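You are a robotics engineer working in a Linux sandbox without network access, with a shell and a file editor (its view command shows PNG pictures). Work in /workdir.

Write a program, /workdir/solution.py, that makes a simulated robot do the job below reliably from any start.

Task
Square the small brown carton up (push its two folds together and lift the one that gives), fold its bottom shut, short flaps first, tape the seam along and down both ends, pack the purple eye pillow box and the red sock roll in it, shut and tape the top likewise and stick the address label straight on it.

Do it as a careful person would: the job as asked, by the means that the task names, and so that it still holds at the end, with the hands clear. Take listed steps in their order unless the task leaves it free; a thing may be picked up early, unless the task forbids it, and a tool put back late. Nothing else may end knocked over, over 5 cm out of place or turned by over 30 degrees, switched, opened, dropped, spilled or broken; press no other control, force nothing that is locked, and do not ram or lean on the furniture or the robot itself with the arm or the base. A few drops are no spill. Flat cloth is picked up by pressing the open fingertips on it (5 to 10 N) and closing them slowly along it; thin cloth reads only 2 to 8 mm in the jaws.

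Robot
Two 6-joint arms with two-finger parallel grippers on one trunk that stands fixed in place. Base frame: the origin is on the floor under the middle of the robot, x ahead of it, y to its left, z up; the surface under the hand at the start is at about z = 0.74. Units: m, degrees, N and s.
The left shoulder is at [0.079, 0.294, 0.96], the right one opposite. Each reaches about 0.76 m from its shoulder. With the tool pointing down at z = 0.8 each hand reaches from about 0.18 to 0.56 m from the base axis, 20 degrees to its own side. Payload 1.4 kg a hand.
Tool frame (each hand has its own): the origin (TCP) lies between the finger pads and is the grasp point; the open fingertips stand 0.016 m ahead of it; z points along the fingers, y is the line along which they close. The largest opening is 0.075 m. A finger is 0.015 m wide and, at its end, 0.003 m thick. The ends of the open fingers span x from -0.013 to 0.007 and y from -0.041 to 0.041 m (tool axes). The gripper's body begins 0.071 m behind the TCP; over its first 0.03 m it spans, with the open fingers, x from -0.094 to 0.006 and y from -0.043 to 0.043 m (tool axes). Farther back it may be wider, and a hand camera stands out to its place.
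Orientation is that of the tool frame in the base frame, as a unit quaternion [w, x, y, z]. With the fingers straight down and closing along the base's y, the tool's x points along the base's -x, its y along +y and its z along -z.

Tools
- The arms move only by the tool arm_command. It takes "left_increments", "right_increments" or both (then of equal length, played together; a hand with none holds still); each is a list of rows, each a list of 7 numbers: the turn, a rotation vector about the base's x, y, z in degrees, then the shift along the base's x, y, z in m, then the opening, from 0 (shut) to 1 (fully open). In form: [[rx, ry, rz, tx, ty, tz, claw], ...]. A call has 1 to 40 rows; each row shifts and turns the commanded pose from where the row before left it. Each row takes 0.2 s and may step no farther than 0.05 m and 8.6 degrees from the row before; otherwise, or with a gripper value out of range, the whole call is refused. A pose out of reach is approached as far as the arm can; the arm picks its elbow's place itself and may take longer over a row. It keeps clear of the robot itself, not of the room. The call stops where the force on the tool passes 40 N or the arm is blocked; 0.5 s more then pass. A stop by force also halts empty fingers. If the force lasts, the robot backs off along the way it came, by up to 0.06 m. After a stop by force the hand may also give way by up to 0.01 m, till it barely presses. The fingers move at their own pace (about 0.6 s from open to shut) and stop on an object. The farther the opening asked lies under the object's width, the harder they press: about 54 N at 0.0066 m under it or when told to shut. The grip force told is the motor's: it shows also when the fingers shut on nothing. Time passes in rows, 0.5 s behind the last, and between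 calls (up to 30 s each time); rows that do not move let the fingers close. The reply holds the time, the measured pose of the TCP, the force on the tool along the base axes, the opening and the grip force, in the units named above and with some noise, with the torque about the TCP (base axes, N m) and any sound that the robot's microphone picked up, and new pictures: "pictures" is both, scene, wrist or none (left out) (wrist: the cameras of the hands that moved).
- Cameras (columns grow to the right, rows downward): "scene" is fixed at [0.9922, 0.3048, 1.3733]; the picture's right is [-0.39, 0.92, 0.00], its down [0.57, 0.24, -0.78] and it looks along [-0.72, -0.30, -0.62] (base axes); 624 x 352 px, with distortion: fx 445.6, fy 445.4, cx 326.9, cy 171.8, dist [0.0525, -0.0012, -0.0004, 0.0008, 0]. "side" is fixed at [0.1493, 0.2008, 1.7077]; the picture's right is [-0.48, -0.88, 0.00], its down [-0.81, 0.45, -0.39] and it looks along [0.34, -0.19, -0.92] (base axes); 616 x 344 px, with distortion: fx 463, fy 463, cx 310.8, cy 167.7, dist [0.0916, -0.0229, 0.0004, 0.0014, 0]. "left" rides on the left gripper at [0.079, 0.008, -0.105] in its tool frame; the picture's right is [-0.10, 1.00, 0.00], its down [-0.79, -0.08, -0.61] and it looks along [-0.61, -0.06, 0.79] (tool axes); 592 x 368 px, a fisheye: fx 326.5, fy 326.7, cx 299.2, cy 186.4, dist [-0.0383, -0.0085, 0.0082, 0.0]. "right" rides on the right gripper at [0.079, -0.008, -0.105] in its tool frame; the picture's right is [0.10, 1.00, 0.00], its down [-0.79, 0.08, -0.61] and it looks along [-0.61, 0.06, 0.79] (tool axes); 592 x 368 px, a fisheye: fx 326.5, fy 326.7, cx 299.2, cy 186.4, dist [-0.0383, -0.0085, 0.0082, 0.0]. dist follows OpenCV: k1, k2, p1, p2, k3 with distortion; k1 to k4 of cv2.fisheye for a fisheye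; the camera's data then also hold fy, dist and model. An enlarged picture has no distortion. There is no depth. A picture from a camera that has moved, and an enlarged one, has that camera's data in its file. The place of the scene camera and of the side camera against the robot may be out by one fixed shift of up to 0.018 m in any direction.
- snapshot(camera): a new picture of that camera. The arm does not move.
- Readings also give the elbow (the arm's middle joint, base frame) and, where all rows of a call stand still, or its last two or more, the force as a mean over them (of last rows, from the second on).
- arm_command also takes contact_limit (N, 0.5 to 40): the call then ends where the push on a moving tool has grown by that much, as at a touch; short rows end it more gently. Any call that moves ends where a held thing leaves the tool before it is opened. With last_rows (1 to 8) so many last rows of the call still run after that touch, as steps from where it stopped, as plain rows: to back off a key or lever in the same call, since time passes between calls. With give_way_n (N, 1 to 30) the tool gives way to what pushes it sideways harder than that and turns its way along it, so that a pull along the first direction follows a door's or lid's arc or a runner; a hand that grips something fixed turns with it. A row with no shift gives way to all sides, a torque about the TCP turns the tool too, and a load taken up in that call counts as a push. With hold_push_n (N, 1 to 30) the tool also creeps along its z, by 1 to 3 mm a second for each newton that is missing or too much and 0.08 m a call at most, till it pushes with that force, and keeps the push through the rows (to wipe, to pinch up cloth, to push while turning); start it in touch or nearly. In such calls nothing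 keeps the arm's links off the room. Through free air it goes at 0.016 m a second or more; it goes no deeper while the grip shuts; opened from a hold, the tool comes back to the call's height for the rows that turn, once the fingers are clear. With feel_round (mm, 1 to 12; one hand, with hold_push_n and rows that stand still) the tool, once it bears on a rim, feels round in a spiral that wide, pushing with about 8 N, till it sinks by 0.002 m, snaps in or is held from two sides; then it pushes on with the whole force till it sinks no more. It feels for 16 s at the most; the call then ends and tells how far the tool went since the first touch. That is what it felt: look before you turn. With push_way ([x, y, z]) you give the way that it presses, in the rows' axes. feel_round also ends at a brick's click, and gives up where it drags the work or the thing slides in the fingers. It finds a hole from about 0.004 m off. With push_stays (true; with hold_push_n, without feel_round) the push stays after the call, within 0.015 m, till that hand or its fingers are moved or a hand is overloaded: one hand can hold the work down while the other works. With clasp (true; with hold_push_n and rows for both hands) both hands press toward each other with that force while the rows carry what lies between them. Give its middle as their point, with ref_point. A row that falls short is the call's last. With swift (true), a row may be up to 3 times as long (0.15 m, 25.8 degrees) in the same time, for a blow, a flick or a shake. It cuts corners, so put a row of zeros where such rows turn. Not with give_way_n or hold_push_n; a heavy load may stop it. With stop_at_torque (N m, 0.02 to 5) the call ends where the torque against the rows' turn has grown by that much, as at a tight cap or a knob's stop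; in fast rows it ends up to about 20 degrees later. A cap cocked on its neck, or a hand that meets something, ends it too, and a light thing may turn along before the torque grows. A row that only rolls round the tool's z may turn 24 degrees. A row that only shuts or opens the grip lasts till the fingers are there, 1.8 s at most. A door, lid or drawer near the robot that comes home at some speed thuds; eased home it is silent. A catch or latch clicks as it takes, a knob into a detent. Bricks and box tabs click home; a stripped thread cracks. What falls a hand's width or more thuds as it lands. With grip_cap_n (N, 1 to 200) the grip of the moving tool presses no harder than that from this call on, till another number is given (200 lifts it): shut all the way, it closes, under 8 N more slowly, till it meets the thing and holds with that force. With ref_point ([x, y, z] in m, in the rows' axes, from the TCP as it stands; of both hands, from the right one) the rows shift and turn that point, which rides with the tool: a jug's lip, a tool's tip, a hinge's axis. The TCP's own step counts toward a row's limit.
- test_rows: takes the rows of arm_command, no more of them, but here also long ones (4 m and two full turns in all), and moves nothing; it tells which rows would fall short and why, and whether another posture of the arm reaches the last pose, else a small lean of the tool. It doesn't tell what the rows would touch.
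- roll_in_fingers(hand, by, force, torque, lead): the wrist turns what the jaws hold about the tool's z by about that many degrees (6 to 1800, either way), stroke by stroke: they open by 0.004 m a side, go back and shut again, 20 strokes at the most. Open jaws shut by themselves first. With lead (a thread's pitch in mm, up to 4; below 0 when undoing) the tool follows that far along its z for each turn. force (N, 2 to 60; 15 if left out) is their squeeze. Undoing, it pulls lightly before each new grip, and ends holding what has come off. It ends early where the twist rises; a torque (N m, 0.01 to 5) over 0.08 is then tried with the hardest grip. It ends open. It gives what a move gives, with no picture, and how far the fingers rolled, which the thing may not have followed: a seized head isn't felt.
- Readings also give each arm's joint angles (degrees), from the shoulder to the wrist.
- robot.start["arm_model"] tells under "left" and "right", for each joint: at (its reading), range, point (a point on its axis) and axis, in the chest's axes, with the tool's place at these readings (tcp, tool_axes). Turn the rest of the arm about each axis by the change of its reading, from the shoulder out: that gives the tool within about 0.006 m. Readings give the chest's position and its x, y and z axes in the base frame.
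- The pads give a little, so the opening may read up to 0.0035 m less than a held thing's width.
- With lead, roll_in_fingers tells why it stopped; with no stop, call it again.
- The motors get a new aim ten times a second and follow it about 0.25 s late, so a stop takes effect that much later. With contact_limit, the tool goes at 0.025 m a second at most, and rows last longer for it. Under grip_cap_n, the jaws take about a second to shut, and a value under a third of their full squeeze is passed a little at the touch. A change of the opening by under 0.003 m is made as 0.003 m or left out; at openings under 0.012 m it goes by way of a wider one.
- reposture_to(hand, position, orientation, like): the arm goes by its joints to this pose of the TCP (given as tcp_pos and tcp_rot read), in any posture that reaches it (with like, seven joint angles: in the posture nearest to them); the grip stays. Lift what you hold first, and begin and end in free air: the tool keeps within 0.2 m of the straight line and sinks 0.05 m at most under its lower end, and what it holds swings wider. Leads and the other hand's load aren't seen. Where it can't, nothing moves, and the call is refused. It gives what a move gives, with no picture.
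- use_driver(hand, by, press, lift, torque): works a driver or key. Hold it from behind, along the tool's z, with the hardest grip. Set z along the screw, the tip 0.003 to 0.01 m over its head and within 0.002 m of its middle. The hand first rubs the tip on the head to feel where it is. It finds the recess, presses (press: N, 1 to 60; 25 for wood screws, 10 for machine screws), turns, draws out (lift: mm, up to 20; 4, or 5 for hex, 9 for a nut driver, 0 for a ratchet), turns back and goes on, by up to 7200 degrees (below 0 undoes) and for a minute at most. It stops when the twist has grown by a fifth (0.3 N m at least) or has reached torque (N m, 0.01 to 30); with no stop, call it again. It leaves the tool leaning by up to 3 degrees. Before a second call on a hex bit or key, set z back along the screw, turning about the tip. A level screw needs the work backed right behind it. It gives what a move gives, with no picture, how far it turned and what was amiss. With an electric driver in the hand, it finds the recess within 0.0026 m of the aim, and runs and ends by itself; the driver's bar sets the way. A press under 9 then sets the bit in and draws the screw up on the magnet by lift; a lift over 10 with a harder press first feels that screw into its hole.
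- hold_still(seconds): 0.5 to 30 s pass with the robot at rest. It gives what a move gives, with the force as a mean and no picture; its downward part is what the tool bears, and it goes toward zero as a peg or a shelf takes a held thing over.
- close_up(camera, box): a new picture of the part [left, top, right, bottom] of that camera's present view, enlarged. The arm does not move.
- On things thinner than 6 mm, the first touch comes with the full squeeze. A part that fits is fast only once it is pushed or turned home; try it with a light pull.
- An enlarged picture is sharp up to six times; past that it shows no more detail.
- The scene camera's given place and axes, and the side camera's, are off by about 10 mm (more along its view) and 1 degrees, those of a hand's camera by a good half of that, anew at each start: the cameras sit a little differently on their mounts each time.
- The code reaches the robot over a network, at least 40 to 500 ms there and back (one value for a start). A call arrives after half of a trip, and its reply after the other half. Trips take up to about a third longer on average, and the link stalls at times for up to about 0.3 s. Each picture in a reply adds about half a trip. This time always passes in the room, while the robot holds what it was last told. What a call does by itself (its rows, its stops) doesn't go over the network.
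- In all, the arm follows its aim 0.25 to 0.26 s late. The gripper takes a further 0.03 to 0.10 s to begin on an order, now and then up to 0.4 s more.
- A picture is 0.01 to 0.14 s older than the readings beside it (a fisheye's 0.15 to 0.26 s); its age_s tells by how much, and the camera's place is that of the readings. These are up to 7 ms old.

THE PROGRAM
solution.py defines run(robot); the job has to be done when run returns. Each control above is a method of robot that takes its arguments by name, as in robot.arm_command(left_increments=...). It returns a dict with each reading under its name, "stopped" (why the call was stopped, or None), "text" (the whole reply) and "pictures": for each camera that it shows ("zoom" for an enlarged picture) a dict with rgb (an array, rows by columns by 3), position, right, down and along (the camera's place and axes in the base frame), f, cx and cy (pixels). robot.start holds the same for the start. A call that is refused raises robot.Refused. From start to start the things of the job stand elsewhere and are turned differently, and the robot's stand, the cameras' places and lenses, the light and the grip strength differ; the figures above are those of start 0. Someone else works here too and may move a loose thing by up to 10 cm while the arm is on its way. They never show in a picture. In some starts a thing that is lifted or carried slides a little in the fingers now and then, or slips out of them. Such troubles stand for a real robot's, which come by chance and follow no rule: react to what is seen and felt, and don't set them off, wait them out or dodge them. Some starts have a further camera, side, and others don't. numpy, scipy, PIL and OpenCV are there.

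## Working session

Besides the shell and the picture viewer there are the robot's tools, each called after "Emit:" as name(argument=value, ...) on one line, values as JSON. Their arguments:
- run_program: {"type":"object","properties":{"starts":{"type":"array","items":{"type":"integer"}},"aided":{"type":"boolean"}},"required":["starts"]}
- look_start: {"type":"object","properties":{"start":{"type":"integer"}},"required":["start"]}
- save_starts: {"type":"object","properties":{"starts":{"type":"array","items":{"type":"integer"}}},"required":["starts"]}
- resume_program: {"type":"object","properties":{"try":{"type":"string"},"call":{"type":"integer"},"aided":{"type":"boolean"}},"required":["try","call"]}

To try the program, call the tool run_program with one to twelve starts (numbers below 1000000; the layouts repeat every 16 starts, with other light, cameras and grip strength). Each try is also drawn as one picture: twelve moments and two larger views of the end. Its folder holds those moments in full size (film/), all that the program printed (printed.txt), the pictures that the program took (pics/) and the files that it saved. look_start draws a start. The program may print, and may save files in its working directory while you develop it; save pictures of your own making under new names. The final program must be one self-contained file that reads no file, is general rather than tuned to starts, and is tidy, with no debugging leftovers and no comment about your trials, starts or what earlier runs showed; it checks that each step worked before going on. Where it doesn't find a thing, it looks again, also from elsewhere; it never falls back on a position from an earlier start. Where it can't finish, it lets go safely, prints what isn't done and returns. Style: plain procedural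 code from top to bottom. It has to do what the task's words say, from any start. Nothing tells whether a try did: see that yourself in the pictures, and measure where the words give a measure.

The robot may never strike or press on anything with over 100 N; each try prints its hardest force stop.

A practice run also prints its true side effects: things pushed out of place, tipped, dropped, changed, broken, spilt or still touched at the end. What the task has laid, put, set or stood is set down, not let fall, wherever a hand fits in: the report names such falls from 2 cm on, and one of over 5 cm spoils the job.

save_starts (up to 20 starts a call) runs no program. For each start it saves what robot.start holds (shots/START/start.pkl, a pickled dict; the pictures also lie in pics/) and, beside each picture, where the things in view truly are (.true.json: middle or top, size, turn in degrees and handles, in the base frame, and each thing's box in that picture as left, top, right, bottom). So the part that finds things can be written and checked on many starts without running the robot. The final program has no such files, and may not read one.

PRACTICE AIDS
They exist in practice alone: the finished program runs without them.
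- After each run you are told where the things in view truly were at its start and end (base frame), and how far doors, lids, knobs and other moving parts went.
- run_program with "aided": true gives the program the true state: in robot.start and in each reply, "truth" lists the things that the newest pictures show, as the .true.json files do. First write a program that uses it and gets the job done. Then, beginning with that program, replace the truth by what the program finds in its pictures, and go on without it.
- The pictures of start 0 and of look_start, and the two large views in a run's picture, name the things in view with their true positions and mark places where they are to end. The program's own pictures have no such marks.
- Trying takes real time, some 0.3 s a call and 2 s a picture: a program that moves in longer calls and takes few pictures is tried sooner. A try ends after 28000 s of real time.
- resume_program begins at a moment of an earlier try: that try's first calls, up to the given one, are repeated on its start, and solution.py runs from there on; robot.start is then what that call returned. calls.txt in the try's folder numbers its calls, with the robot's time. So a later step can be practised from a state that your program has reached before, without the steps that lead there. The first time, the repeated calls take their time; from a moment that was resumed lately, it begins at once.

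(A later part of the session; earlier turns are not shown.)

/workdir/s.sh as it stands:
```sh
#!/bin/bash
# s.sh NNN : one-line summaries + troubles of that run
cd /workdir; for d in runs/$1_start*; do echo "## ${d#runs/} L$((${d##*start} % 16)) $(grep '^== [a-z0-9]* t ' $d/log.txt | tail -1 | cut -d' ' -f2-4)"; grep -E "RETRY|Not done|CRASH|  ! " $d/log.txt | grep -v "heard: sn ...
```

Emit:
run_program(starts=[103,108,104,105,106,107,117,118], aided=true)

```text
start 103: the program ran to its end; ended at 1439 s after 821 calls; force stops 0; side effects: none; picture: runs/116_start103/film.png
truly, at the start (base frame, m): small brown carton middle [0.549, 0.174, 0.742], turned -109.0 degrees; purple eye pillow box middle [0.538, 0.474, 0.758], turned 68.0 degrees; small brown carton inside top [0.507, 0.189, 0.818], turned -109.0 degrees; red sock roll middle [0.504, -0.164, 0.76], turned -109.0 degrees; address label middle [0.683, 0.474, 0.815], turned -86.0 degrees; small brown carton right bottom flap middle [0.408, 0.028, 0.744], turned to -0.0 degrees (shut 90.0, open 0.0); small brown carton back bottom flap middle [0.416, 0.062, 0.751], turned to 0.0 degrees (shut 90.0, open 0.0); small brown carton back wall middle [0.499, 0.033, 0.751], turned to 178.0 degrees (shut 90.0, open 0.0); small brown carton front bottom flap middle [0.465, 0.204, 0.742], turned to 0.0 degrees (shut 90.0, open 0.0); small brown carton back top flap middle [0.583, 0.004, 0.751], turned to 0.0 degrees (shut 90.0, open 0.0); small brown carton left bottom flap middle [0.48, 0.236, 0.748], turned to 0.0 degrees (shut 90.0, open 0.0); small brown carton left wall middle [0.56, 0.208, 0.748], turned to 2.0 degrees (shut 90.0, open 0.0)
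truly, at the end (base frame, m): small brown carton middle [0.52, -0.07, 0.792], turned -46.0 degrees; address label middle [0.441, -0.153, 0.845], turned -137.0 degrees; small brown carton back wall middle [0.413, -0.181, 0.792], turned to 92.6 degrees (shut 90.0, open 0.0); small brown carton back top flap middle [0.441, -0.155, 0.843], turned to 90.2 degrees (shut 90.0, open 0.0); small brown carton right top flap middle [0.516, -0.18, 0.839], turned to 89.9 degrees (shut 90.0, open 0.0); small brown carton left top flap middle [0.417, -0.072, 0.839], turned to 89.9 degrees (shut 90.0, open 0.0); small brown carton right wall middle [0.544, -0.207, 0.792], turned to 87.4 degrees (shut 90.0, open 0.0); small brown carton front top flap middle [0.492, -0.097, 0.843], turned to 90.2 degrees (shut 90.0, open 0.0); small brown carton left wall middle [0.389, -0.045, 0.792], turned to 87.4 degrees (shut 90.0, open 0.0); red tape gun middle [0.588, -0.332, 0.769], turned 6.0 degrees
truly, parts that move: small brown carton right bottom flap turns from 90 (shut) to 0 (open) degrees: -0 at the start, -0 to 153 on the way, 89.7 at the end; small brown carton back bottom flap turns from 90 (shut) to 0 (open) degrees: 0 at the start, -0.9 to 90.3 on the way, 90 at the end; small brown carton back wall turns from 90 (shut) to 0 (open) degrees: 178 at the start, 45 to 178 on the way, 92.6 at the end; small brown carton front bottom flap turns from 90 (shut) to 0 (open) degrees: 0 at the start, -0.9 to 90.3 on the way, 90 at the end; small brown carton back top flap turns from 90 (shut) to 0 (open) degrees: 0 at the start, -0.3 to 90.3 on the way, 90.2 at the end; small brown carton left bottom flap turns from 90 (shut) to 0 (open) degrees: 0 at the start, 0 to 153.7 on the way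, 89.7 at the end; small brown carton left wall turns from 90 (shut) to 0 (open) degrees: 2 at the start, 2 to 135 on the way, 87.4 at the end; small brown carton right wall turns from 90 (shut) to 0 (open) degrees: 2 at the start, 2 to 135 on the way, 87.4 at the end

start 108: the program ran to its end; ended at 1218 s after 827 calls; force stops 0; side effects: none; picture: runs/116_start108/film.png
truly, at the start (base frame, m): small brown carton middle [0.474, 0.125, 0.742], turned -69.0 degrees; purple eye pillow box middle [0.522, 0.315, 0.758], turned 91.0 degrees; small brown carton inside top [0.432, 0.109, 0.818], turned -69.0 degrees; red sock roll middle [0.377, -0.159, 0.76], turned 64.0 degrees; address label middle [0.598, 0.485, 0.815], turned -102.0 degrees; small brown carton back bottom flap middle [0.444, -0.047, 0.751], turned to 0.0 degrees (shut 90.0, open 0.0); small brown carton front bottom flap middle [0.391, 0.094, 0.742], turned to 0.0 degrees (shut 90.0, open 0.0); small brown carton right bottom flap middle [0.46, -0.078, 0.744], turned to -0.0 degrees (shut 90.0, open 0.0); small brown carton left bottom flap middle [0.382, 0.128, 0.748], turned to 0.0 degrees (shut 90.0, open 0.0); small brown carton left wall middle [0.462, 0.158, 0.748], turned to 2.0 degrees (shut 90.0, open 0.0); small brown carton back wall middle [0.527, -0.015, 0.751], turned to 178.0 degrees (shut 90.0, open 0.0); small brown carton left top flap middle [0.541, 0.188, 0.748], turned to 0.0 degrees (shut 90.0, open 0.0); small brown carton front top flap middle [0.557, 0.156, 0.742], turned to 0.0 degrees (shut 90.0, open 0.0); red tape gun middle [0.503, -0.293, 0.769], turned 1.0 degrees; small brown carton back top flap middle [0.61, 0.016, 0.751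], turned to 0.0 degrees (shut 90.0, open 0.0); label feeder middle [0.623, 0.48, 0.777], turned -102.0 degrees
truly, at the end (base frame, m): small brown carton middle [0.476, 0.064, 0.792], turned -49.0 degrees; small brown carton inside top [0.418, 0.014, 0.748], turned -49.0 degrees; address label middle [0.397, -0.019, 0.845], turned -139.0 degrees; red tape gun middle [0.513, -0.297, 0.769], turned 1.0 degrees; small brown carton left wall middle [0.346, 0.095, 0.792], turned to 87.5 degrees (shut 90.0, open 0.0); small brown carton left top flap middle [0.373, 0.068, 0.839], turned to 89.9 degrees (shut 90.0, open 0.0); small brown carton back wall middle [0.365, -0.042, 0.792], turned to 92.5 degrees (shut 90.0, open 0.0); small brown carton back top flap middle [0.394, -0.017, 0.843], turned to 90.2 degrees (shut 90.0, open 0.0); small brown carton right top flap middle [0.468, -0.045, 0.839], turned to 89.9 degrees (shut 90.0, open 0.0); small brown carton front top flap middle [0.447, 0.039, 0.843], turned to 90.2 degrees (shut 90.0, open 0.0); label feeder middle [0.623, 0.48, 0.777], turned -102.0 degrees; small brown carton right wall middle [0.494, -0.073, 0.792], turned to 87.5 degrees (shut 90.0, open 0.0)
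truly, parts that move: small brown carton back bottom flap turns from 90 (shut) to 0 (open) degrees: 0 at the start, -2.2 to 90.4 on the way, 90 at the end; small brown carton front bottom flap turns from 90 (shut) to 0 (open) degrees: 0 at the start, -2 to 90.4 on the way, 90 at the end; small brown carton right bottom flap turns from 90 (shut) to 0 (open) degrees: -0 at the start, -0 to 151.4 on the way, 89.7 at the end; small brown carton left bottom flap turns from 90 (shut) to 0 (open) degrees: 0 at the start, 0 to 156.9 on the way, 89.7 at the end; small brown carton left wall turns from 90 (shut) to 0 (open) degrees: 2 at the start, 2 to 135 on the way, 87.5 at the end; small brown carton back wall turns from 90 (shut) to 0 (open) degrees: 178 at the start, 45 to 178 on the way, 92.5 at the end; small brown carton left top flap turns from 90 (shut) to 0 (open) degrees: 0 at the start, 0 to 152 on the way, 89.9 at the end; small brown carton front top flap turns from 90 (shut) to 0 (open) degrees: 0 at the start, -0.1 to 90.3 on the way, 90.2 at the end

start 104: the program ran to its end; ended at 1253 s after 766 calls; force stops 0; side effects: none; picture: runs/116_start104/film.png
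truly, at the start (base frame, m): small brown carton middle [0.418, 0.063, 0.742], turned -82.0 degrees; purple eye pillow box middle [0.33, 0.273, 0.758], turned -22.0 degrees; small brown carton inside top [0.374, 0.056, 0.818], turned -82.0 degrees; red sock roll middle [0.334, -0.269, 0.76], turned 106.0 degrees; address label middle [0.482, 0.315, 0.815], turned -78.0 degrees; small brown carton back bottom flap middle [0.351, -0.098, 0.751], turned to 0.0 degrees (shut 90.0, open 0.0); small brown carton front bottom flap middle [0.33, 0.05, 0.742], turned to 0.0 degrees (shut 90.0, open 0.0); small brown carton left bottom flap middle [0.329, 0.085, 0.748], turned to 0.0 degrees (shut 90.0, open 0.0); small brown carton back wall middle [0.439, -0.086, 0.751], turned to 178.0 degrees (shut 90.0, open 0.0); small brown carton left wall middle [0.413, 0.097, 0.748], turned to 2.0 degrees (shut 90.0, open 0.0); label feeder middle [0.508, 0.321, 0.777], turned -78.0 degrees; small brown carton left top flap middle [0.497, 0.109, 0.748], turned to 0.0 degrees (shut 90.0, open 0.0); small brown carton back top flap middle [0.527, -0.073, 0.751], turned to 0.0 degrees (shut 90.0, open 0.0); small brown carton front top flap middle [0.506, 0.075, 0.742], turned to 0.0 degrees (shut 90.0, open 0.0)
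truly, at the end (base frame, m): small brown carton middle [0.475, -0.072, 0.792], turned -46.0 degrees; address label middle [0.397, -0.153, 0.846], turned -136.0 degrees; red tape gun middle [0.433, -0.421, 0.769], turned 5.0 degrees; small brown carton back wall middle [0.368, -0.183, 0.792], turned to 92.6 degrees (shut 90.0, open 0.0); small brown carton back top flap middle [0.396, -0.156, 0.843], turned to 90.2 degrees (shut 90.0, open 0.0); small brown carton right top flap middle [0.471, -0.182, 0.839], turned to 89.9 degrees (shut 90.0, open 0.0); label feeder middle [0.508, 0.321, 0.777], turned -78.0 degrees; small brown carton right wall middle [0.499, -0.208, 0.792], turned to 87.4 degrees (shut 90.0, open 0.0); small brown carton back bottom flap middle [0.396, -0.156, 0.742], turned to 90.0 degrees (shut 90.0, open 0.0); small brown carton left top flap middle [0.371, -0.073, 0.839], turned to 89.9 degrees (shut 90.0, open 0.0); small brown carton front top flap middle [0.447, -0.098, 0.843], turned to 90.2 degrees (shut 90.0, open 0.0); small brown carton left wall middle [0.344, -0.047, 0.792], turned to 87.4 degrees (shut 90.0, open 0.0)
truly, parts that move: small brown carton back bottom flap turns from 90 (shut) to 0 (open) degrees: 0 at the start, -2.9 to 90.3 on the way, 90 at the end; small brown carton front bottom flap turns from 90 (shut) to 0 (open) degrees: 0 at the start, -3.4 to 90.3 on the way, 90 at the end; small brown carton left bottom flap turns from 90 (shut) to 0 (open) degrees: 0 at the start, 0 to 150.8 on the way, 89.7 at the end; small brown carton back wall turns from 90 (shut) to 0 (open) degrees: 178 at the start, 45 to 178 on the way, 92.6 at the end; small brown carton left wall turns from 90 (shut) to 0 (open) degrees: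 2 at the start, 2 to 135 on the way, 87.4 at the end; small brown carton left top flap turns from 90 (shut) to 0 (open) degrees: 0 at the start, 0 to 151.7 on the way, 89.9 at the end; small brown carton back top flap turns from 90 (shut) to 0 (open) degrees: 0 at the start, -1 to 90.3 on the way, 90.2 at the end; small brown carton front top flap turns from 90 (shut) to 0 (open) degrees: 0 at the start, 0 to 90.3 on the way, 90.2 at the end

start 105: the program ran to its end; ended at 1211 s after 801 calls; force stops 0; side effects: none; picture: runs/116_start105/film.png
truly, at the start (base frame, m): small brown carton middle [0.366, 0.178, 0.742], turned -90.0 degrees; purple eye pillow box middle [0.371, 0.389, 0.758], turned 14.0 degrees; small brown carton inside top [0.322, 0.178, 0.818], turned -90.0 degrees; red sock roll middle [0.389, -0.138, 0.76], turned -99.0 degrees; address label middle [0.502, 0.436, 0.815], turned -90.0 degrees; small brown carton back bottom flap middle [0.277, 0.028, 0.751], turned to 0.0 degrees (shut 90.0, open 0.0); small brown carton back wall middle [0.366, 0.028, 0.751], turned to 178.0 degrees (shut 90.0, open 0.0); small brown carton back top flap middle [0.454, 0.028, 0.751], turned to 0.0 degrees (shut 90.0, open 0.0); small brown carton front bottom flap middle [0.277, 0.178, 0.742], turned to 0.0 degrees (shut 90.0, open 0.0); small brown carton left bottom flap middle [0.281, 0.213, 0.748], turned to 0.0 degrees (shut 90.0, open 0.0); small brown carton left wall middle [0.366, 0.213, 0.748], turned to 2.0 degrees (shut 90.0, open 0.0); small brown carton front top flap middle [0.455, 0.178, 0.742], turned to 0.0 degrees (shut 90.0, open 0.0); small brown carton left top flap middle [0.451, 0.213, 0.748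], turned to 0.0 degrees (shut 90.0, open 0.0); label feeder middle [0.528, 0.436, 0.777], turned -90.0 degrees; red tape gun middle [0.483, -0.312, 0.769], turned 26.0 degrees
truly, at the end (base frame, m): small brown carton middle [0.493, 0.064, 0.792], turned -49.0 degrees; small brown carton inside top [0.435, 0.014, 0.748], turned -49.0 degrees; address label middle [0.408, -0.018, 0.845], turned -139.0 degrees; red tape gun middle [0.482, -0.312, 0.769], turned 25.0 degrees; label feeder middle [0.528, 0.436, 0.777], turned -90.0 degrees; small brown carton left wall middle [0.364, 0.096, 0.792], turned to 87.4 degrees (shut 90.0, open 0.0); small brown carton left top flap middle [0.39, 0.068, 0.839], turned to 89.9 degrees (shut 90.0, open 0.0); small brown carton back wall middle [0.381, -0.041, 0.792], turned to 92.6 degrees (shut 90.0, open 0.0); small brown carton back top flap middle [0.41, -0.016, 0.843], turned to 90.2 degrees (shut 90.0, open 0.0); small brown carton right top flap middle [0.484, -0.046, 0.839], turned to 89.9 degrees (shut 90.0, open 0.0); small brown carton front top flap middle [0.464, 0.039, 0.843], turned to 90.2 degrees (shut 90.0, open 0.0); small brown carton right wall middle [0.51, -0.074, 0.792], turned to 87.4 degrees (shut 90.0, open 0.0)
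truly, parts that move: small brown carton back bottom flap turns from 90 (shut) to 0 (open) degrees: 0 at the start, -2.3 to 90.3 on the way, 90 at the end; small brown carton back wall turns from 90 (shut) to 0 (open) degrees: 178 at the start, 45 to 178 on the way, 92.6 at the end; small brown carton back top flap turns from 90 (shut) to 0 (open) degrees: 0 at the start, -2.4 to 90.3 on the way, 90.2 at the end; small brown carton front bottom flap turns from 90 (shut) to 0 (open) degrees: 0 at the start, -2.4 to 90.4 on the way, 90 at the end; small brown carton left bottom flap turns from 90 (shut) to 0 (open) degrees: 0 at the start, 0 to 155.1 on the way, 89.7 at the end; small brown carton left wall turns from 90 (shut) to 0 (open) degrees: 2 at the start, 2 to 135 on the way, 87.4 at the end; small brown carton front top flap turns from 90 (shut) to 0 (open) degrees: 0 at the start, -0.2 to 90.3 on the way, 90.2 at the end; small brown carton left top flap turns from 90 (shut) to 0 (open) degrees: 0 at the start, 0 to 150.3 on the way, 89.9 at the end

start 106: the program ran to its end; ended at 1226 s after 775 calls; force stops 0; side effects: none; picture: runs/116_start106/film.png
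truly, at the start (base frame, m): small brown carton middle [0.404, 0.049, 0.742], turned -76.0 degrees; purple eye pillow box middle [0.333, 0.251, 0.758], turned 46.0 degrees; small brown carton inside top [0.361, 0.038, 0.818], turned -76.0 degrees; red sock roll middle [0.473, -0.276, 0.76], turned -69.0 degrees; address label middle [0.453, 0.282, 0.815], turned -86.0 degrees; small brown carton back bottom flap middle [0.353, -0.118, 0.751], turned to 0.0 degrees (shut 90.0, open 0.0); small brown carton right bottom flap middle [0.365, -0.151, 0.744], turned to -0.0 degrees (shut 90.0, open 0.0); small brown carton back wall middle [0.44, -0.097, 0.751], turned to 178.0 degrees (shut 90.0, open 0.0); small brown carton right wall middle [0.448, -0.131, 0.744], turned to 2.0 degrees (shut 90.0, open 0.0); label feeder middle [0.479, 0.283, 0.777], turned -86.0 degrees; small brown carton front bottom flap middle [0.318, 0.028, 0.742], turned to 0.0 degrees (shut 90.0, open 0.0); small brown carton left bottom flap middle [0.313, 0.063, 0.748], turned to 0.0 degrees (shut 90.0, open 0.0); small brown carton left wall middle [0.396, 0.083, 0.748], turned to 2.0 degrees (shut 90.0, open 0.0); small brown carton back top flap middle [0.526, -0.076, 0.751], turned to 0.0 degrees (shut 90.0, open 0.0); small brown carton right top flap middle [0.53, -0.111, 0.744], turned to -0.0 degrees (shut 90.0, open 0.0); small brown carton left top flap middle [0.478, 0.103, 0.748], turned to 0.0 degrees (shut 90.0, open 0.0)
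truly, at the end (base frame, m): small brown carton middle [0.478, -0.082, 0.792], turned -48.0 degrees; address label middle [0.397, -0.164, 0.846], turned -139.0 degrees; small brown carton back wall middle [0.369, -0.19, 0.792], turned to 92.6 degrees (shut 90.0, open 0.0); small brown carton back top flap middle [0.397, -0.165, 0.843], turned to 90.2 degrees (shut 90.0, open 0.0); label feeder middle [0.48, 0.284, 0.777], turned -87.0 degrees; small brown carton right top flap middle [0.472, -0.191, 0.839], turned to 89.9 degrees (shut 90.0, open 0.0); small brown carton right wall middle [0.499, -0.219, 0.792], turned to 87.4 degrees (shut 90.0, open 0.0); red tape gun middle [0.527, -0.418, 0.769], turned 3.0 degrees; small brown carton back bottom flap middle [0.397, -0.165, 0.742], turned to 90.0 degrees (shut 90.0, open 0.0); small brown carton left top flap middle [0.375, -0.081, 0.839], turned to 89.9 degrees (shut 90.0, open 0.0); small brown carton front top flap middle [0.45, -0.108, 0.843], turned to 90.2 degrees (shut 90.0, open 0.0); small brown carton left wall middle [0.348, -0.054, 0.792], turned to 87.4 degrees (shut 90.0, open 0.0)
truly, parts that move: small brown carton back bottom flap turns from 90 (shut) to 0 (open) degrees: 0 at the start, -4.4 to 90.3 on the way, 90 at the end; small brown carton right bottom flap turns from 90 (shut) to 0 (open) degrees: -0 at the start, -0.4 to 151.9 on the way, 89.7 at the end; small brown carton back wall turns from 90 (shut) to 0 (open) degrees: 178 at the start, 45 to 178 on the way, 92.6 at the end; small brown carton right wall turns from 90 (shut) to 0 (open) degrees: 2 at the start, 2 to 135 on the way, 87.4 at the end; small brown carton front bottom flap turns from 90 (shut) to 0 (open) degrees: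 0 at the start, -3.7 to 90.4 on the way, 90 at the end; small brown carton left bottom flap turns from 90 (shut) to 0 (open) degrees: 0 at the start, 0 to 157.7 on the way, 89.7 at the end; small brown carton left wall turns from 90 (shut) to 0 (open) degrees: 2 at the start, 2 to 135 on the way, 87.4 at the end; small brown carton back top flap turns from 90 (shut) to 0 (open) degrees: 0 at the start, -5.8 to 90.3 on the way, 90.2 at the end

start 107: the program ran to its end; ended at 717 s after 428 calls; force stops 0; side effects: none; picture: runs/116_start107/film.png
truly, at the start (base frame, m): purple eye pillow box middle [0.387, 0.293, 0.758], turned 25.0 degrees; small brown carton inside top [0.425, 0.034, 0.818], turned -94.0 degrees; red sock roll middle [0.403, -0.262, 0.76], turned -85.0 degrees; address label middle [0.517, 0.366, 0.815], turned -100.0 degrees; small brown carton left bottom flap middle [0.387, 0.072, 0.748], turned to 0.0 degrees (shut 90.0, open 0.0); small brown carton back bottom flap middle [0.369, -0.112, 0.751], turned to 0.0 degrees (shut 90.0, open 0.0); small brown carton right bottom flap middle [0.37, -0.147, 0.744], turned to -0.0 degrees (shut 90.0, open 0.0); small brown carton front bottom flap middle [0.38, 0.038, 0.742], turned to 0.0 degrees (shut 90.0, open 0.0); small brown carton left wall middle [0.472, 0.066, 0.748], turned to 2.0 degrees (shut 90.0, open 0.0); small brown carton back wall middle [0.458, -0.118, 0.751], turned to 178.0 degrees (shut 90.0, open 0.0); small brown carton right wall middle [0.455, -0.154, 0.744], turned to 2.0 degrees (shut 90.0, open 0.0); label feeder middle [0.543, 0.361, 0.777], turned -100.0 degrees; small brown carton left top flap middle [0.556, 0.06, 0.748],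 turned to 0.0 degrees (shut 90.0, open 0.0); small brown carton front top flap middle [0.558, 0.024, 0.742], turned to 0.0 degrees (shut 90.0, open 0.0); small brown carton back top flap middle [0.546, -0.125, 0.751], turned to 0.0 degrees (shut 90.0, open 0.0); small brown carton right top flap middle [0.54, -0.16, 0.744], turned to -0.0 degrees (shut 90.0, open 0.0)
truly, at the end (base frame, m): small brown carton middle [0.487, 0.062, 0.792], turned -48.0 degrees; purple eye pillow box middle [0.424, 0.292, 0.758], turned 23.0 degrees; small brown carton inside top [0.43, 0.01, 0.748], turned -48.0 degrees; red sock roll middle [0.417, -0.317, 0.76], turned -86.0 degrees; address label middle [0.517, 0.366, 0.815], turned -100.0 degrees; small brown carton left top flap middle [0.357, 0.089, 0.877], turned to 1.2 degrees (shut 90.0, open 0.0); label feeder middle [0.543, 0.361, 0.777], turned -100.0 degrees; small brown carton left wall middle [0.357, 0.09, 0.792], turned to 87.4 degrees (shut 90.0, open 0.0); small brown carton front top flap middle [0.487, 0.062, 0.881], turned to 0.3 degrees (shut 90.0, open 0.0); small brown carton left bottom flap middle [0.384, 0.063, 0.746], turned to 89.9 degrees (shut 90.0, open 0.0); small brown carton front bottom flap middle [0.459, 0.036, 0.742], turned to 90.2 degrees (shut 90.0, open 0.0); red tape gun middle [0.489, -0.494, 0.769], turned 50.0 degrees; small brown carton back top flap middle [0.378, -0.046, 0.881], turned to 0.8 degrees (shut 90.0, open 0.0); small brown carton back bottom flap middle [0.406, -0.021, 0.742], turned to 90.2 degrees (shut 90.0, open 0.0); small brown carton back wall middle [0.378, -0.047, 0.792], turned to 92.6 degrees (shut 90.0, open 0.0); small brown carton right bottom flap middle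 [0.481, -0.048, 0.746], turned to 89.9 degrees (shut 90.0, open 0.0)
truly, parts that move: small brown carton left bottom flap turns from 90 (shut) to 0 (open) degrees: 0 at the start, 0 to 153.2 on the way, 89.9 at the end; small brown carton back bottom flap turns from 90 (shut) to 0 (open) degrees: 0 at the start, -0.8 to 90.3 on the way, 90.2 at the end; small brown carton right bottom flap turns from 90 (shut) to 0 (open) degrees: -0 at the start, -0 to 154.8 on the way, 89.9 at the end; small brown carton front bottom flap turns from 90 (shut) to 0 (open) degrees: 0 at the start, 0 to 90.3 on the way, 90.2 at the end; small brown carton left wall turns from 90 (shut) to 0 (open) degrees: 2 at the start, 2 to 135 on the way, 87.4 at the end; small brown carton back wall turns from 90 (shut) to 0 (open) degrees: 178 at the start, 45 to 178 on the way, 92.6 at the end; small brown carton right wall turns from 90 (shut) to 0 (open) degrees: 2 at the start, 2 to 135 on the way, 87.4 at the end; small brown carton left top flap turns from 90 (shut) to 0 (open) degrees: 0 at the start, 0 to 2.7 on the way, 1.2 at the end

start 117: the program ran to its end; ended at 1659 s after 895 calls; force stops 0; side effects: none; picture: runs/116_start117/film.png
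truly, at the start (base frame, m): purple eye pillow box middle [0.43, 0.283, 0.758], turned -180.0 degrees; small brown carton inside top [0.442, 0.085, 0.818], turned -99.0 degrees; red sock roll middle [0.439, -0.249, 0.76], turned -108.0 degrees; address label middle [0.526, 0.343, 0.815], turned -80.0 degrees; small brown carton left bottom flap middle [0.407, 0.126, 0.748], turned to 0.0 degrees (shut 90.0, open 0.0); small brown carton front bottom flap middle [0.398, 0.091, 0.742], turned to 0.0 degrees (shut 90.0, open 0.0); small brown carton back bottom flap middle [0.375, -0.057, 0.751], turned to 0.0 degrees (shut 90.0, open 0.0); small brown carton right bottom flap middle [0.374, -0.092, 0.744], turned to -0.0 degrees (shut 90.0, open 0.0); small brown carton left wall middle [0.491, 0.112, 0.748], turned to 2.0 degrees (shut 90.0, open 0.0); label feeder middle [0.552, 0.348, 0.777], turned -80.0 degrees; small brown carton back wall middle [0.463, -0.07, 0.751], turned to 178.0 degrees (shut 90.0, open 0.0); small brown carton right wall middle [0.458, -0.105, 0.744], turned to 2.0 degrees (shut 90.0, open 0.0); small brown carton left top flap middle [0.575, 0.099, 0.748], turned to 0.0 degrees (shut 90.0, open 0.0); small brown carton front top flap middle [0.574, 0.064, 0.742], turned to 0.0 degrees (shut 90.0, open 0.0); small brown carton back top flap middle [0.551, -0.084, 0.751], turned to 0.0 degrees (shut 90.0, open 0.0); small brown carton right top flap middle [0.542, -0.118, 0.744], turned to -0.0 degrees (shut 90.0, open 0.0)
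truly, at the end (base frame, m): small brown carton middle [0.517, -0.08, 0.792], turned -48.0 degrees; address label middle [0.436, -0.162, 0.845], turned -138.0 degrees; small brown carton back wall middle [0.407, -0.187, 0.792], turned to 92.5 degrees (shut 90.0, open 0.0); small brown carton back top flap middle [0.436, -0.162, 0.843], turned to 90.2 degrees (shut 90.0, open 0.0); label feeder middle [0.552, 0.348, 0.777], turned -80.0 degrees; small brown carton right top flap middle [0.51, -0.189, 0.839], turned to 89.9 degrees (shut 90.0, open 0.0); small brown carton back bottom flap middle [0.436, -0.162, 0.742], turned to 90.0 degrees (shut 90.0, open 0.0); small brown carton left top flap middle [0.414, -0.078, 0.839], turned to 89.9 degrees (shut 90.0, open 0.0); small brown carton right wall middle [0.537, -0.217, 0.792], turned to 87.5 degrees (shut 90.0, open 0.0); small brown carton front top flap middle [0.489, -0.105, 0.843], turned to 90.2 degrees (shut 90.0, open 0.0); small brown carton left wall middle [0.387, -0.051, 0.792], turned to 87.5 degrees (shut 90.0, open 0.0); red tape gun middle [0.62, -0.43, 0.769], turned 8.0 degrees
truly, parts that move: small brown carton left bottom flap turns from 90 (shut) to 0 (open) degrees: 0 at the start, 0 to 154.6 on the way, 89.7 at the end; small brown carton front bottom flap turns from 90 (shut) to 0 (open) degrees: 0 at the start, 0 to 90.3 on the way, 90 at the end; small brown carton back bottom flap turns from 90 (shut) to 0 (open) degrees: 0 at the start, -1.5 to 90.4 on the way, 90 at the end; small brown carton right bottom flap turns from 90 (shut) to 0 (open) degrees: -0 at the start, -0 to 155.3 on the way, 89.7 at the end; small brown carton left wall turns from 90 (shut) to 0 (open) degrees: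 2 at the start, 2 to 135 on the way, 87.5 at the end; small brown carton back wall turns from 90 (shut) to 0 (open) degrees: 178 at the start, 45 to 178 on the way, 92.5 at the end; small brown carton right wall turns from 90 (shut) to 0 (open) degrees: 2 at the start, 2 to 135 on the way, 87.5 at the end; small brown carton left top flap turns from 90 (shut) to 0 (open) degrees: 0 at the start, 0 to 155 on the way, 89.9 at the end

start 118: the program ran to its end; ended at 1148 s after 761 calls; force stops 0; side effects: none; picture: runs/116_start118/film.png
truly, at the start (base frame, m): small brown carton middle [0.44, 0.065, 0.742], turned -90.0 degrees; purple eye pillow box middle [0.333, 0.355, 0.758], turned 143.0 degrees; small brown carton inside top [0.395, 0.065, 0.818], turned -90.0 degrees; red sock roll middle [0.353, -0.266, 0.76], turned -105.0 degrees; address label middle [0.52, 0.355, 0.815], turned -90.0 degrees; small brown carton back bottom flap middle [0.351, -0.085, 0.751], turned to 0.0 degrees (shut 90.0, open 0.0); small brown carton right bottom flap middle [0.355, -0.12, 0.744], turned to -0.0 degrees (shut 90.0, open 0.0); small brown carton front bottom flap middle [0.351, 0.065, 0.742], turned to 0.0 degrees (shut 90.0, open 0.0); small brown carton left bottom flap middle [0.355, 0.1, 0.748], turned to 0.0 degrees (shut 90.0, open 0.0); small brown carton back wall middle [0.44, -0.085, 0.751], turned to 178.0 degrees (shut 90.0, open 0.0); small brown carton right wall middle [0.44, -0.12, 0.744], turned to 2.0 degrees (shut 90.0, open 0.0); small brown carton left wall middle [0.44, 0.1, 0.748], turned to 2.0 degrees (shut 90.0, open 0.0); label feeder middle [0.546, 0.355, 0.777], turned -90.0 degrees; small brown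 carton left top flap middle [0.525, 0.1, 0.748], turned to 0.0 degrees (shut 90.0, open 0.0); small brown carton back top flap middle [0.529, -0.085, 0.751], turned to 0.0 degrees (shut 90.0, open 0.0); small brown carton right top flap middle [0.525, -0.12, 0.744], turned to -0.0 degrees (shut 90.0, open 0.0)
truly, at the end (base frame, m): small brown carton middle [0.481, -0.092, 0.792], turned -52.0 degrees; address label middle [0.388, -0.161, 0.845], turned -141.0 degrees; small brown carton back wall middle [0.364, -0.192, 0.792], turned to 92.6 degrees (shut 90.0, open 0.0); small brown carton back top flap middle [0.394, -0.168, 0.843], turned to 90.2 degrees (shut 90.0, open 0.0); red tape gun middle [0.458, -0.4, 0.769], turned 4.0 degrees; small brown carton right top flap middle [0.467, -0.201, 0.839], turned to 89.9 degrees (shut 90.0, open 0.0); label feeder middle [0.546, 0.355, 0.777], turned -90.0 degrees; small brown carton right wall middle [0.492, -0.23, 0.792], turned to 87.4 degrees (shut 90.0, open 0.0); small brown carton back bottom flap middle [0.394, -0.168, 0.742], turned to 90.0 degrees (shut 90.0, open 0.0); small brown carton left top flap middle [0.378, -0.083, 0.839], turned to 89.9 degrees (shut 90.0, open 0.0); small brown carton front top flap middle [0.451, -0.115, 0.843], turned to 90.2 degrees (shut 90.0, open 0.0); small brown carton left wall middle [0.354, -0.054, 0.792], turned to 87.4 degrees (shut 90.0, open 0.0)
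truly, parts that move: small brown carton back bottom flap turns from 90 (shut) to 0 (open) degrees: 0 at the start, -1.4 to 90.3 on the way, 90 at the end; small brown carton right bottom flap turns from 90 (shut) to 0 (open) degrees: -0 at the start, -0 to 154.3 on the way, 89.7 at the end; small brown carton front bottom flap turns from 90 (shut) to 0 (open) degrees: 0 at the start, 0 to 90.4 on the way, 90 at the end; small brown carton left bottom flap turns from 90 (shut) to 0 (open) degrees: 0 at the start, 0 to 156.8 on the way, 89.7 at the end; small brown carton back wall turns from 90 (shut) to 0 (open) degrees: 178 at the start, 45 to 178 on the way, 92.6 at the end; small brown carton right wall turns from 90 (shut) to 0 (open) degrees: 2 at the start, 2 to 135 on the way, 87.4 at the end; small brown carton left wall turns from 90 (shut) to 0 (open) degrees: 2 at the start, 2 to 135 on the way, 87.4 at the end; small brown carton left top flap turns from 90 (shut) to 0 (open) degrees: 0 at the start, 0 to 150.2 on the way, 89.9 at the end
```

```bash
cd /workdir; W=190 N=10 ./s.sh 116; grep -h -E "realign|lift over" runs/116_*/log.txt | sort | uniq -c
```

```text
## 116_start103 L7 back t 1432
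RETRY t 1085 call 617 the gun has slipped in the fingers ['tape_end', 'tape_seam', 'check_grip']
  ! 625 1104.0 stopped in row 2 (right hand): the arm was blocked; the commanded pose is now the measured one
RETRY t 1104 call 625 a move was stopped in row 2 (right hand): the arm was blocked; the commanded pose is now the measured one ['travel', 'settle', 'move']
  ! 633 1115.4 stopped in row 2 (right hand): the held thing left the tool; the commanded pose is now the measured one
RETRY t 1115 call 633 a move was stopped in row 2 (right hand): the held thing left the tool; the commanded pose is now the measured  ['travel', 'settle', 'move']
## 116_start104 L8 back t 1247
  ! 330 558.5 the left forearm leant on something, up to 6 N
  ! 672 1101.2 heard: rip, snap
## 116_start105 L9 back t 1206
  ! 401 649.7 left hand out of reach, approached as far as the arm can: row 1 (row 1: the arm can't take that pose from this posture; short by 0.0 m and 3.0 degrees)
## 116_start106 L10 back t 1220
  ! 300 496.3 heard: rip, rip
## 116_start107 L11 turned t 670
RETRY t 692 call 413 the box cannot be gripped where it lies ['<lambda>', 'pack', 'take']
CRASH ValueError('matmul: Input operand 0 does not have enough dimensions (has 0, gufunc core with signature (n?,k),(k,m?)->(n?,m?) requires 1)') [('best_grip', 'rated = [(min(ease(hand, [G 
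## 116_start108 L12 back t 1213
## 116_start117 L5 back t 1651
  ! 326 609.9 the left forearm leant on something, up to 6 N
  ! 327 611.9 the left forearm leant on something, up to 13 N
  ! 328 613.1 the left forearm leant on something, up to 17 N
  ! 329 614.9 the left forearm leant on something, up to 22 N | stopped in row 2 (right hand): the arm was blocked; the commanded pose is now the measured one
RETRY t 615 call 329 a move was stopped in row 2 (right hand): the arm was blocked; the commanded pose is now the measured one ['tape_end', 'tape_seam', 'roll', 'move']
## 116_start118 L6 back t 1143
  ! 193 320.3 stopped in row 1 (left hand): the held thing left the tool; the commanded pose is now the measured one
  ! 397 636.5 left hand out of reach, approached as far as the arm can: row 1 (row 1: the arm can't take that pose from this posture; short by 0.0 m and 4.0 degrees)
      1   realign left True [0.002 0.458]
      1   realign left True [0.004 2.561]
      1   realign left True [0.006 3.478]
      1   realign left True [0.008 1.949]
      1   realign right False [ 0.063 14.933]
      1   realign right True [ 0.061 11.71 ]
      1   realign right True [0.002 0.41 ]
      1   realign right True [0.018 4.718]
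```

```bash
cd /workdir; awk '/== turned/{f=1} f' runs/116_start107/log.txt | cut -c1-220; cat dev/h_pack.py
```

```text
== turned t 670 real 128 call 400
14 see t 672 mid [ 0.438 -0.     0.792] hd 41.7 sk 90.0 sh 0.58 [0 0 0 0] | off [ 4 -3  0] 0.4 sk 87 [0 1 1 0]
box [0.358 0.32 ] -66 0.77/1.00 off [3 4 0] 1.3 tilt 0
   shift 11 box [18. 14.] 0.76/0.85 [58. 49.  0.]
box [0.423 0.284] -67 0.83/0.69 off [-1  5  0] 0.6 tilt 0
box [0.424 0.286] -68 0.76/1.00 off [0 2 0] -0.2 tilt 0
RETRY t 692 call 413 the box cannot be gripped where it lies ['<lambda>', 'pack', 'take']
== trouble1 413
15 see t 708 mid [0.436 0.003 0.792] hd 42.7 sk 90.0 sh 0.67 [0 0 0 0] | off [2 1 0] 0.6 sk 87 [0 1 1 0]
  spot box 0 False
box [0.423 0.289] -67 0.77/1.00 off [3 2 0] 0.6 tilt 0
CRASH ValueError('matmul: Input operand 0 does not have enough dimensions (has 0, gufunc core with signature (n?,k),(k,m?)->(n?,m?) requires 1)') [('best_grip', 'rated = [(min(ease(hand, [G @ K, backed(G @ K, 0.07)], ("t


# ---------------------------------------------------------------- packing

SIZES = dict(box=vec(0.125, 0.052, 0.036), sock=vec(0.116, 0.052, 0.04))


def seam():
    """The frame of the upper seam: x along it towards the robot's left, z up, origin in its middle."""
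    T = S["carton"]["T"]
    along = unit(T[:3, 0] * (1, 1, 0)) * np.sign(T[1, 0])
    return pose(np.column_stack([along, np.cross(EZ, along), EZ]), middle() + EZ * (HEIGHT + BOARD) / 2)


def skin(parts):
    """Points on the edges of convex parts."""
    t = np.linspace(0, 1, 6)[:, None, None]
    pairs = [np.array(list(itertools.combinations(p, 2))) for p in parts]
    return np.unique(np.vstack([(p[:, 0] * t + p[:, 1] * (1 - t)).reshape(-1, 3) for p in pairs]).round(3), axis=0)


def room_inside(points):
    """How far points, in the seam's frame, keep from the walls and the upright flaps."""
    inside = np.minimum(LENGTH / 2 - np.abs(points[:, 0]), WIDTH / 2 - np.abs(points[:, 1]))
    return np.maximum(inside, points[:, 2] - FLAP).min()


def way_out(name, K, B):
    """How easily a thing, held with grip K, comes up and out from B in the seam's frame; and the hand's poses on that way."""
    hand, F, size = HANDS[name], seam(), SIZES[name]
    points = np.vstack([apply(K, skin(gripper_parts(size[1] + 0.01))), skin([box_corners((np.eye(4), size / 2))])])
    rating, way = 1, [B]
    for _ in range(8):
        steps = []
        for d in itertools.product((0, -1, 1), repeat=4):
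            T = pose(rot(np.radians((3 * d[0], 3 * d[1], 0))) @ way[-1][:3, :3], way[-1][:3, 3] + (0.007 * d[2], 0.005 * d[3], 0.024))
            fit = min(room_inside(apply(T, points)) / 0.012, (joints(hand, F @ T @ K)[1] - 4) / 10, 1.3)
            steps.append((fit - 0.02 * np.abs(d).sum(), T))
        fit, T = max(steps, key=lambda s: s[0])
        rating, way = min(rating, fit), way + [T]
    return rating, [F @ T @ K for T in way]


def plan_pack(name, held=None):
    """The rating of the best grip for packing a thing, or of the one it is held with; that grip; and the way out."""
    hand, A, F, size = HANDS[name], S["items"][name], seam(), SIZES[name]
    shell, options = skin(gripper_parts(size[1] + 0.01)), []
    grips = [bar_grip(end, tilt, offset) for end in (1, -1) for tilt in range(-30, 31, 5) for offset in np.arange(-0.04, 0.041, 0.008)]
    for K in grips if held is None else [held]:
        taking = min(joints(hand, shifted(A @ K, z * EZ))[1] for z in (0, 0.05)) if held is None else 90
        for yaw, lean in itertools.product((0, 180), (10, 15)) if taking > 4 else ():
            rise = size[2] / 2 + size[1] / 2 * math.sin(math.radians(lean)) - HEIGHT + BOARD
            B = pose(turn(EX, SIGN[hand] * lean) @ turn(EZ, yaw), (-0.034, SIGN[hand] * 0.032, rise))
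            rating = min(room_inside(apply(B @ K, shell)) / 0.012, (min(taking, joints(hand, F @ B @ K)[1]) - 4) / 10)
            options.append((rating - abs(apply(K, (0, 0, 0.016))[0]) * 4 - lean / 100, K, B))
    best = (-1, None, None)
    for rating, K, B in sorted(options, key=lambda o: -o[0])[:6]:
        if held is not None or ease(hand, [A @ K, shifted(A @ K, 0.05 * EZ)], ("table", "arm", name)) > 0:
            fit, way = way_out(name, K, B)
            best = max(best, (min(rating, fit), K, way), key=lambda b: b[0])
    return best


def lies_inside(name):
    """Whether a look from above shows the thing's colour within the carton's rim."""
    travel("right", rest_pose("right"))
    view = watch("left", middle(), 0.33, 75)
    rim = hull_mask(view["pic"], view["C"], [apply(seam(), block((-0.1, 0.1), (-0.07, 0.07), (0,)))])
    count = np.count_nonzero(rim & (colours(view)[SHAPES[name][0][0]] > 0.5))
    print("  inside", name, count); dump_views("p" + name, [view]); S["views"] = [view]  # dev
    return count > 300


def pack(name):
    """Lays a thing lengthwise in the carton, to its hand's side and towards the far end."""
    hand = HANDS[name]
    if name in S["things"]:
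        see_carton()
        bring(*S["places"]["packing"], near=0.03, straight=6)
        travel(OTHER[hand], rest_pose(OTHER[hand]))
        if plan_pack(name)[0] < 0.05:
            carry(name, free_spot(name, room_needed() + S["things"][name]))
        _, K, way = take(name, lambda: plan_pack(name))
        travel(hand, way[-1], exact=True)
        now = check_grip(name, 0.03)
        if gap(K, now)[0] > 0.004:
            rating, _, way = plan_pack(name, now)
            if rating < -0.3:
                raise Trouble(f"the {name} has slid too far in the fingers")
            travel(hand, way[-1], exact=True)
        for T in way[-2::-1]:
            mend([hand], 0.7)
            move({hand: T}, step=0.01)
            trace_pack(hand, T)  # dev
        unload(hand)
        move({}, {hand: (S["reply"][hand + "_grip_width"] + 0.008) / 0.075}, wait=3, grip_cap_n=200)
        move({hand: way[1:]}, step=0.012)
    if not lies_inside(name):
        search([name])
        raise Trouble(f"the {name} is not in the carton")
```

```bash
cd /workdir; ls; wc -l dev/[a-i]_*.py
```

```text
__pycache__
b.sh
dev
f.sh
l.sh
m.png
mont.py
pics
py.sh
r.sh
runs
s.sh
shots
solution.py
start0
v.sh
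   101 dev/a_base.py
   353 dev/b_move.py
    49 dev/c_cam.py
   198 dev/d_fit.py
   267 dev/e_cal.py
   242 dev/e_find.py
   178 dev/f_bits.py
   375 dev/f_carton.py
   251 dev/g_flaps.py
   108 dev/h_label.py
   100 dev/h_pack.py
   159 dev/h_tape.py
   148 dev/i_job.py
  2529 total
```

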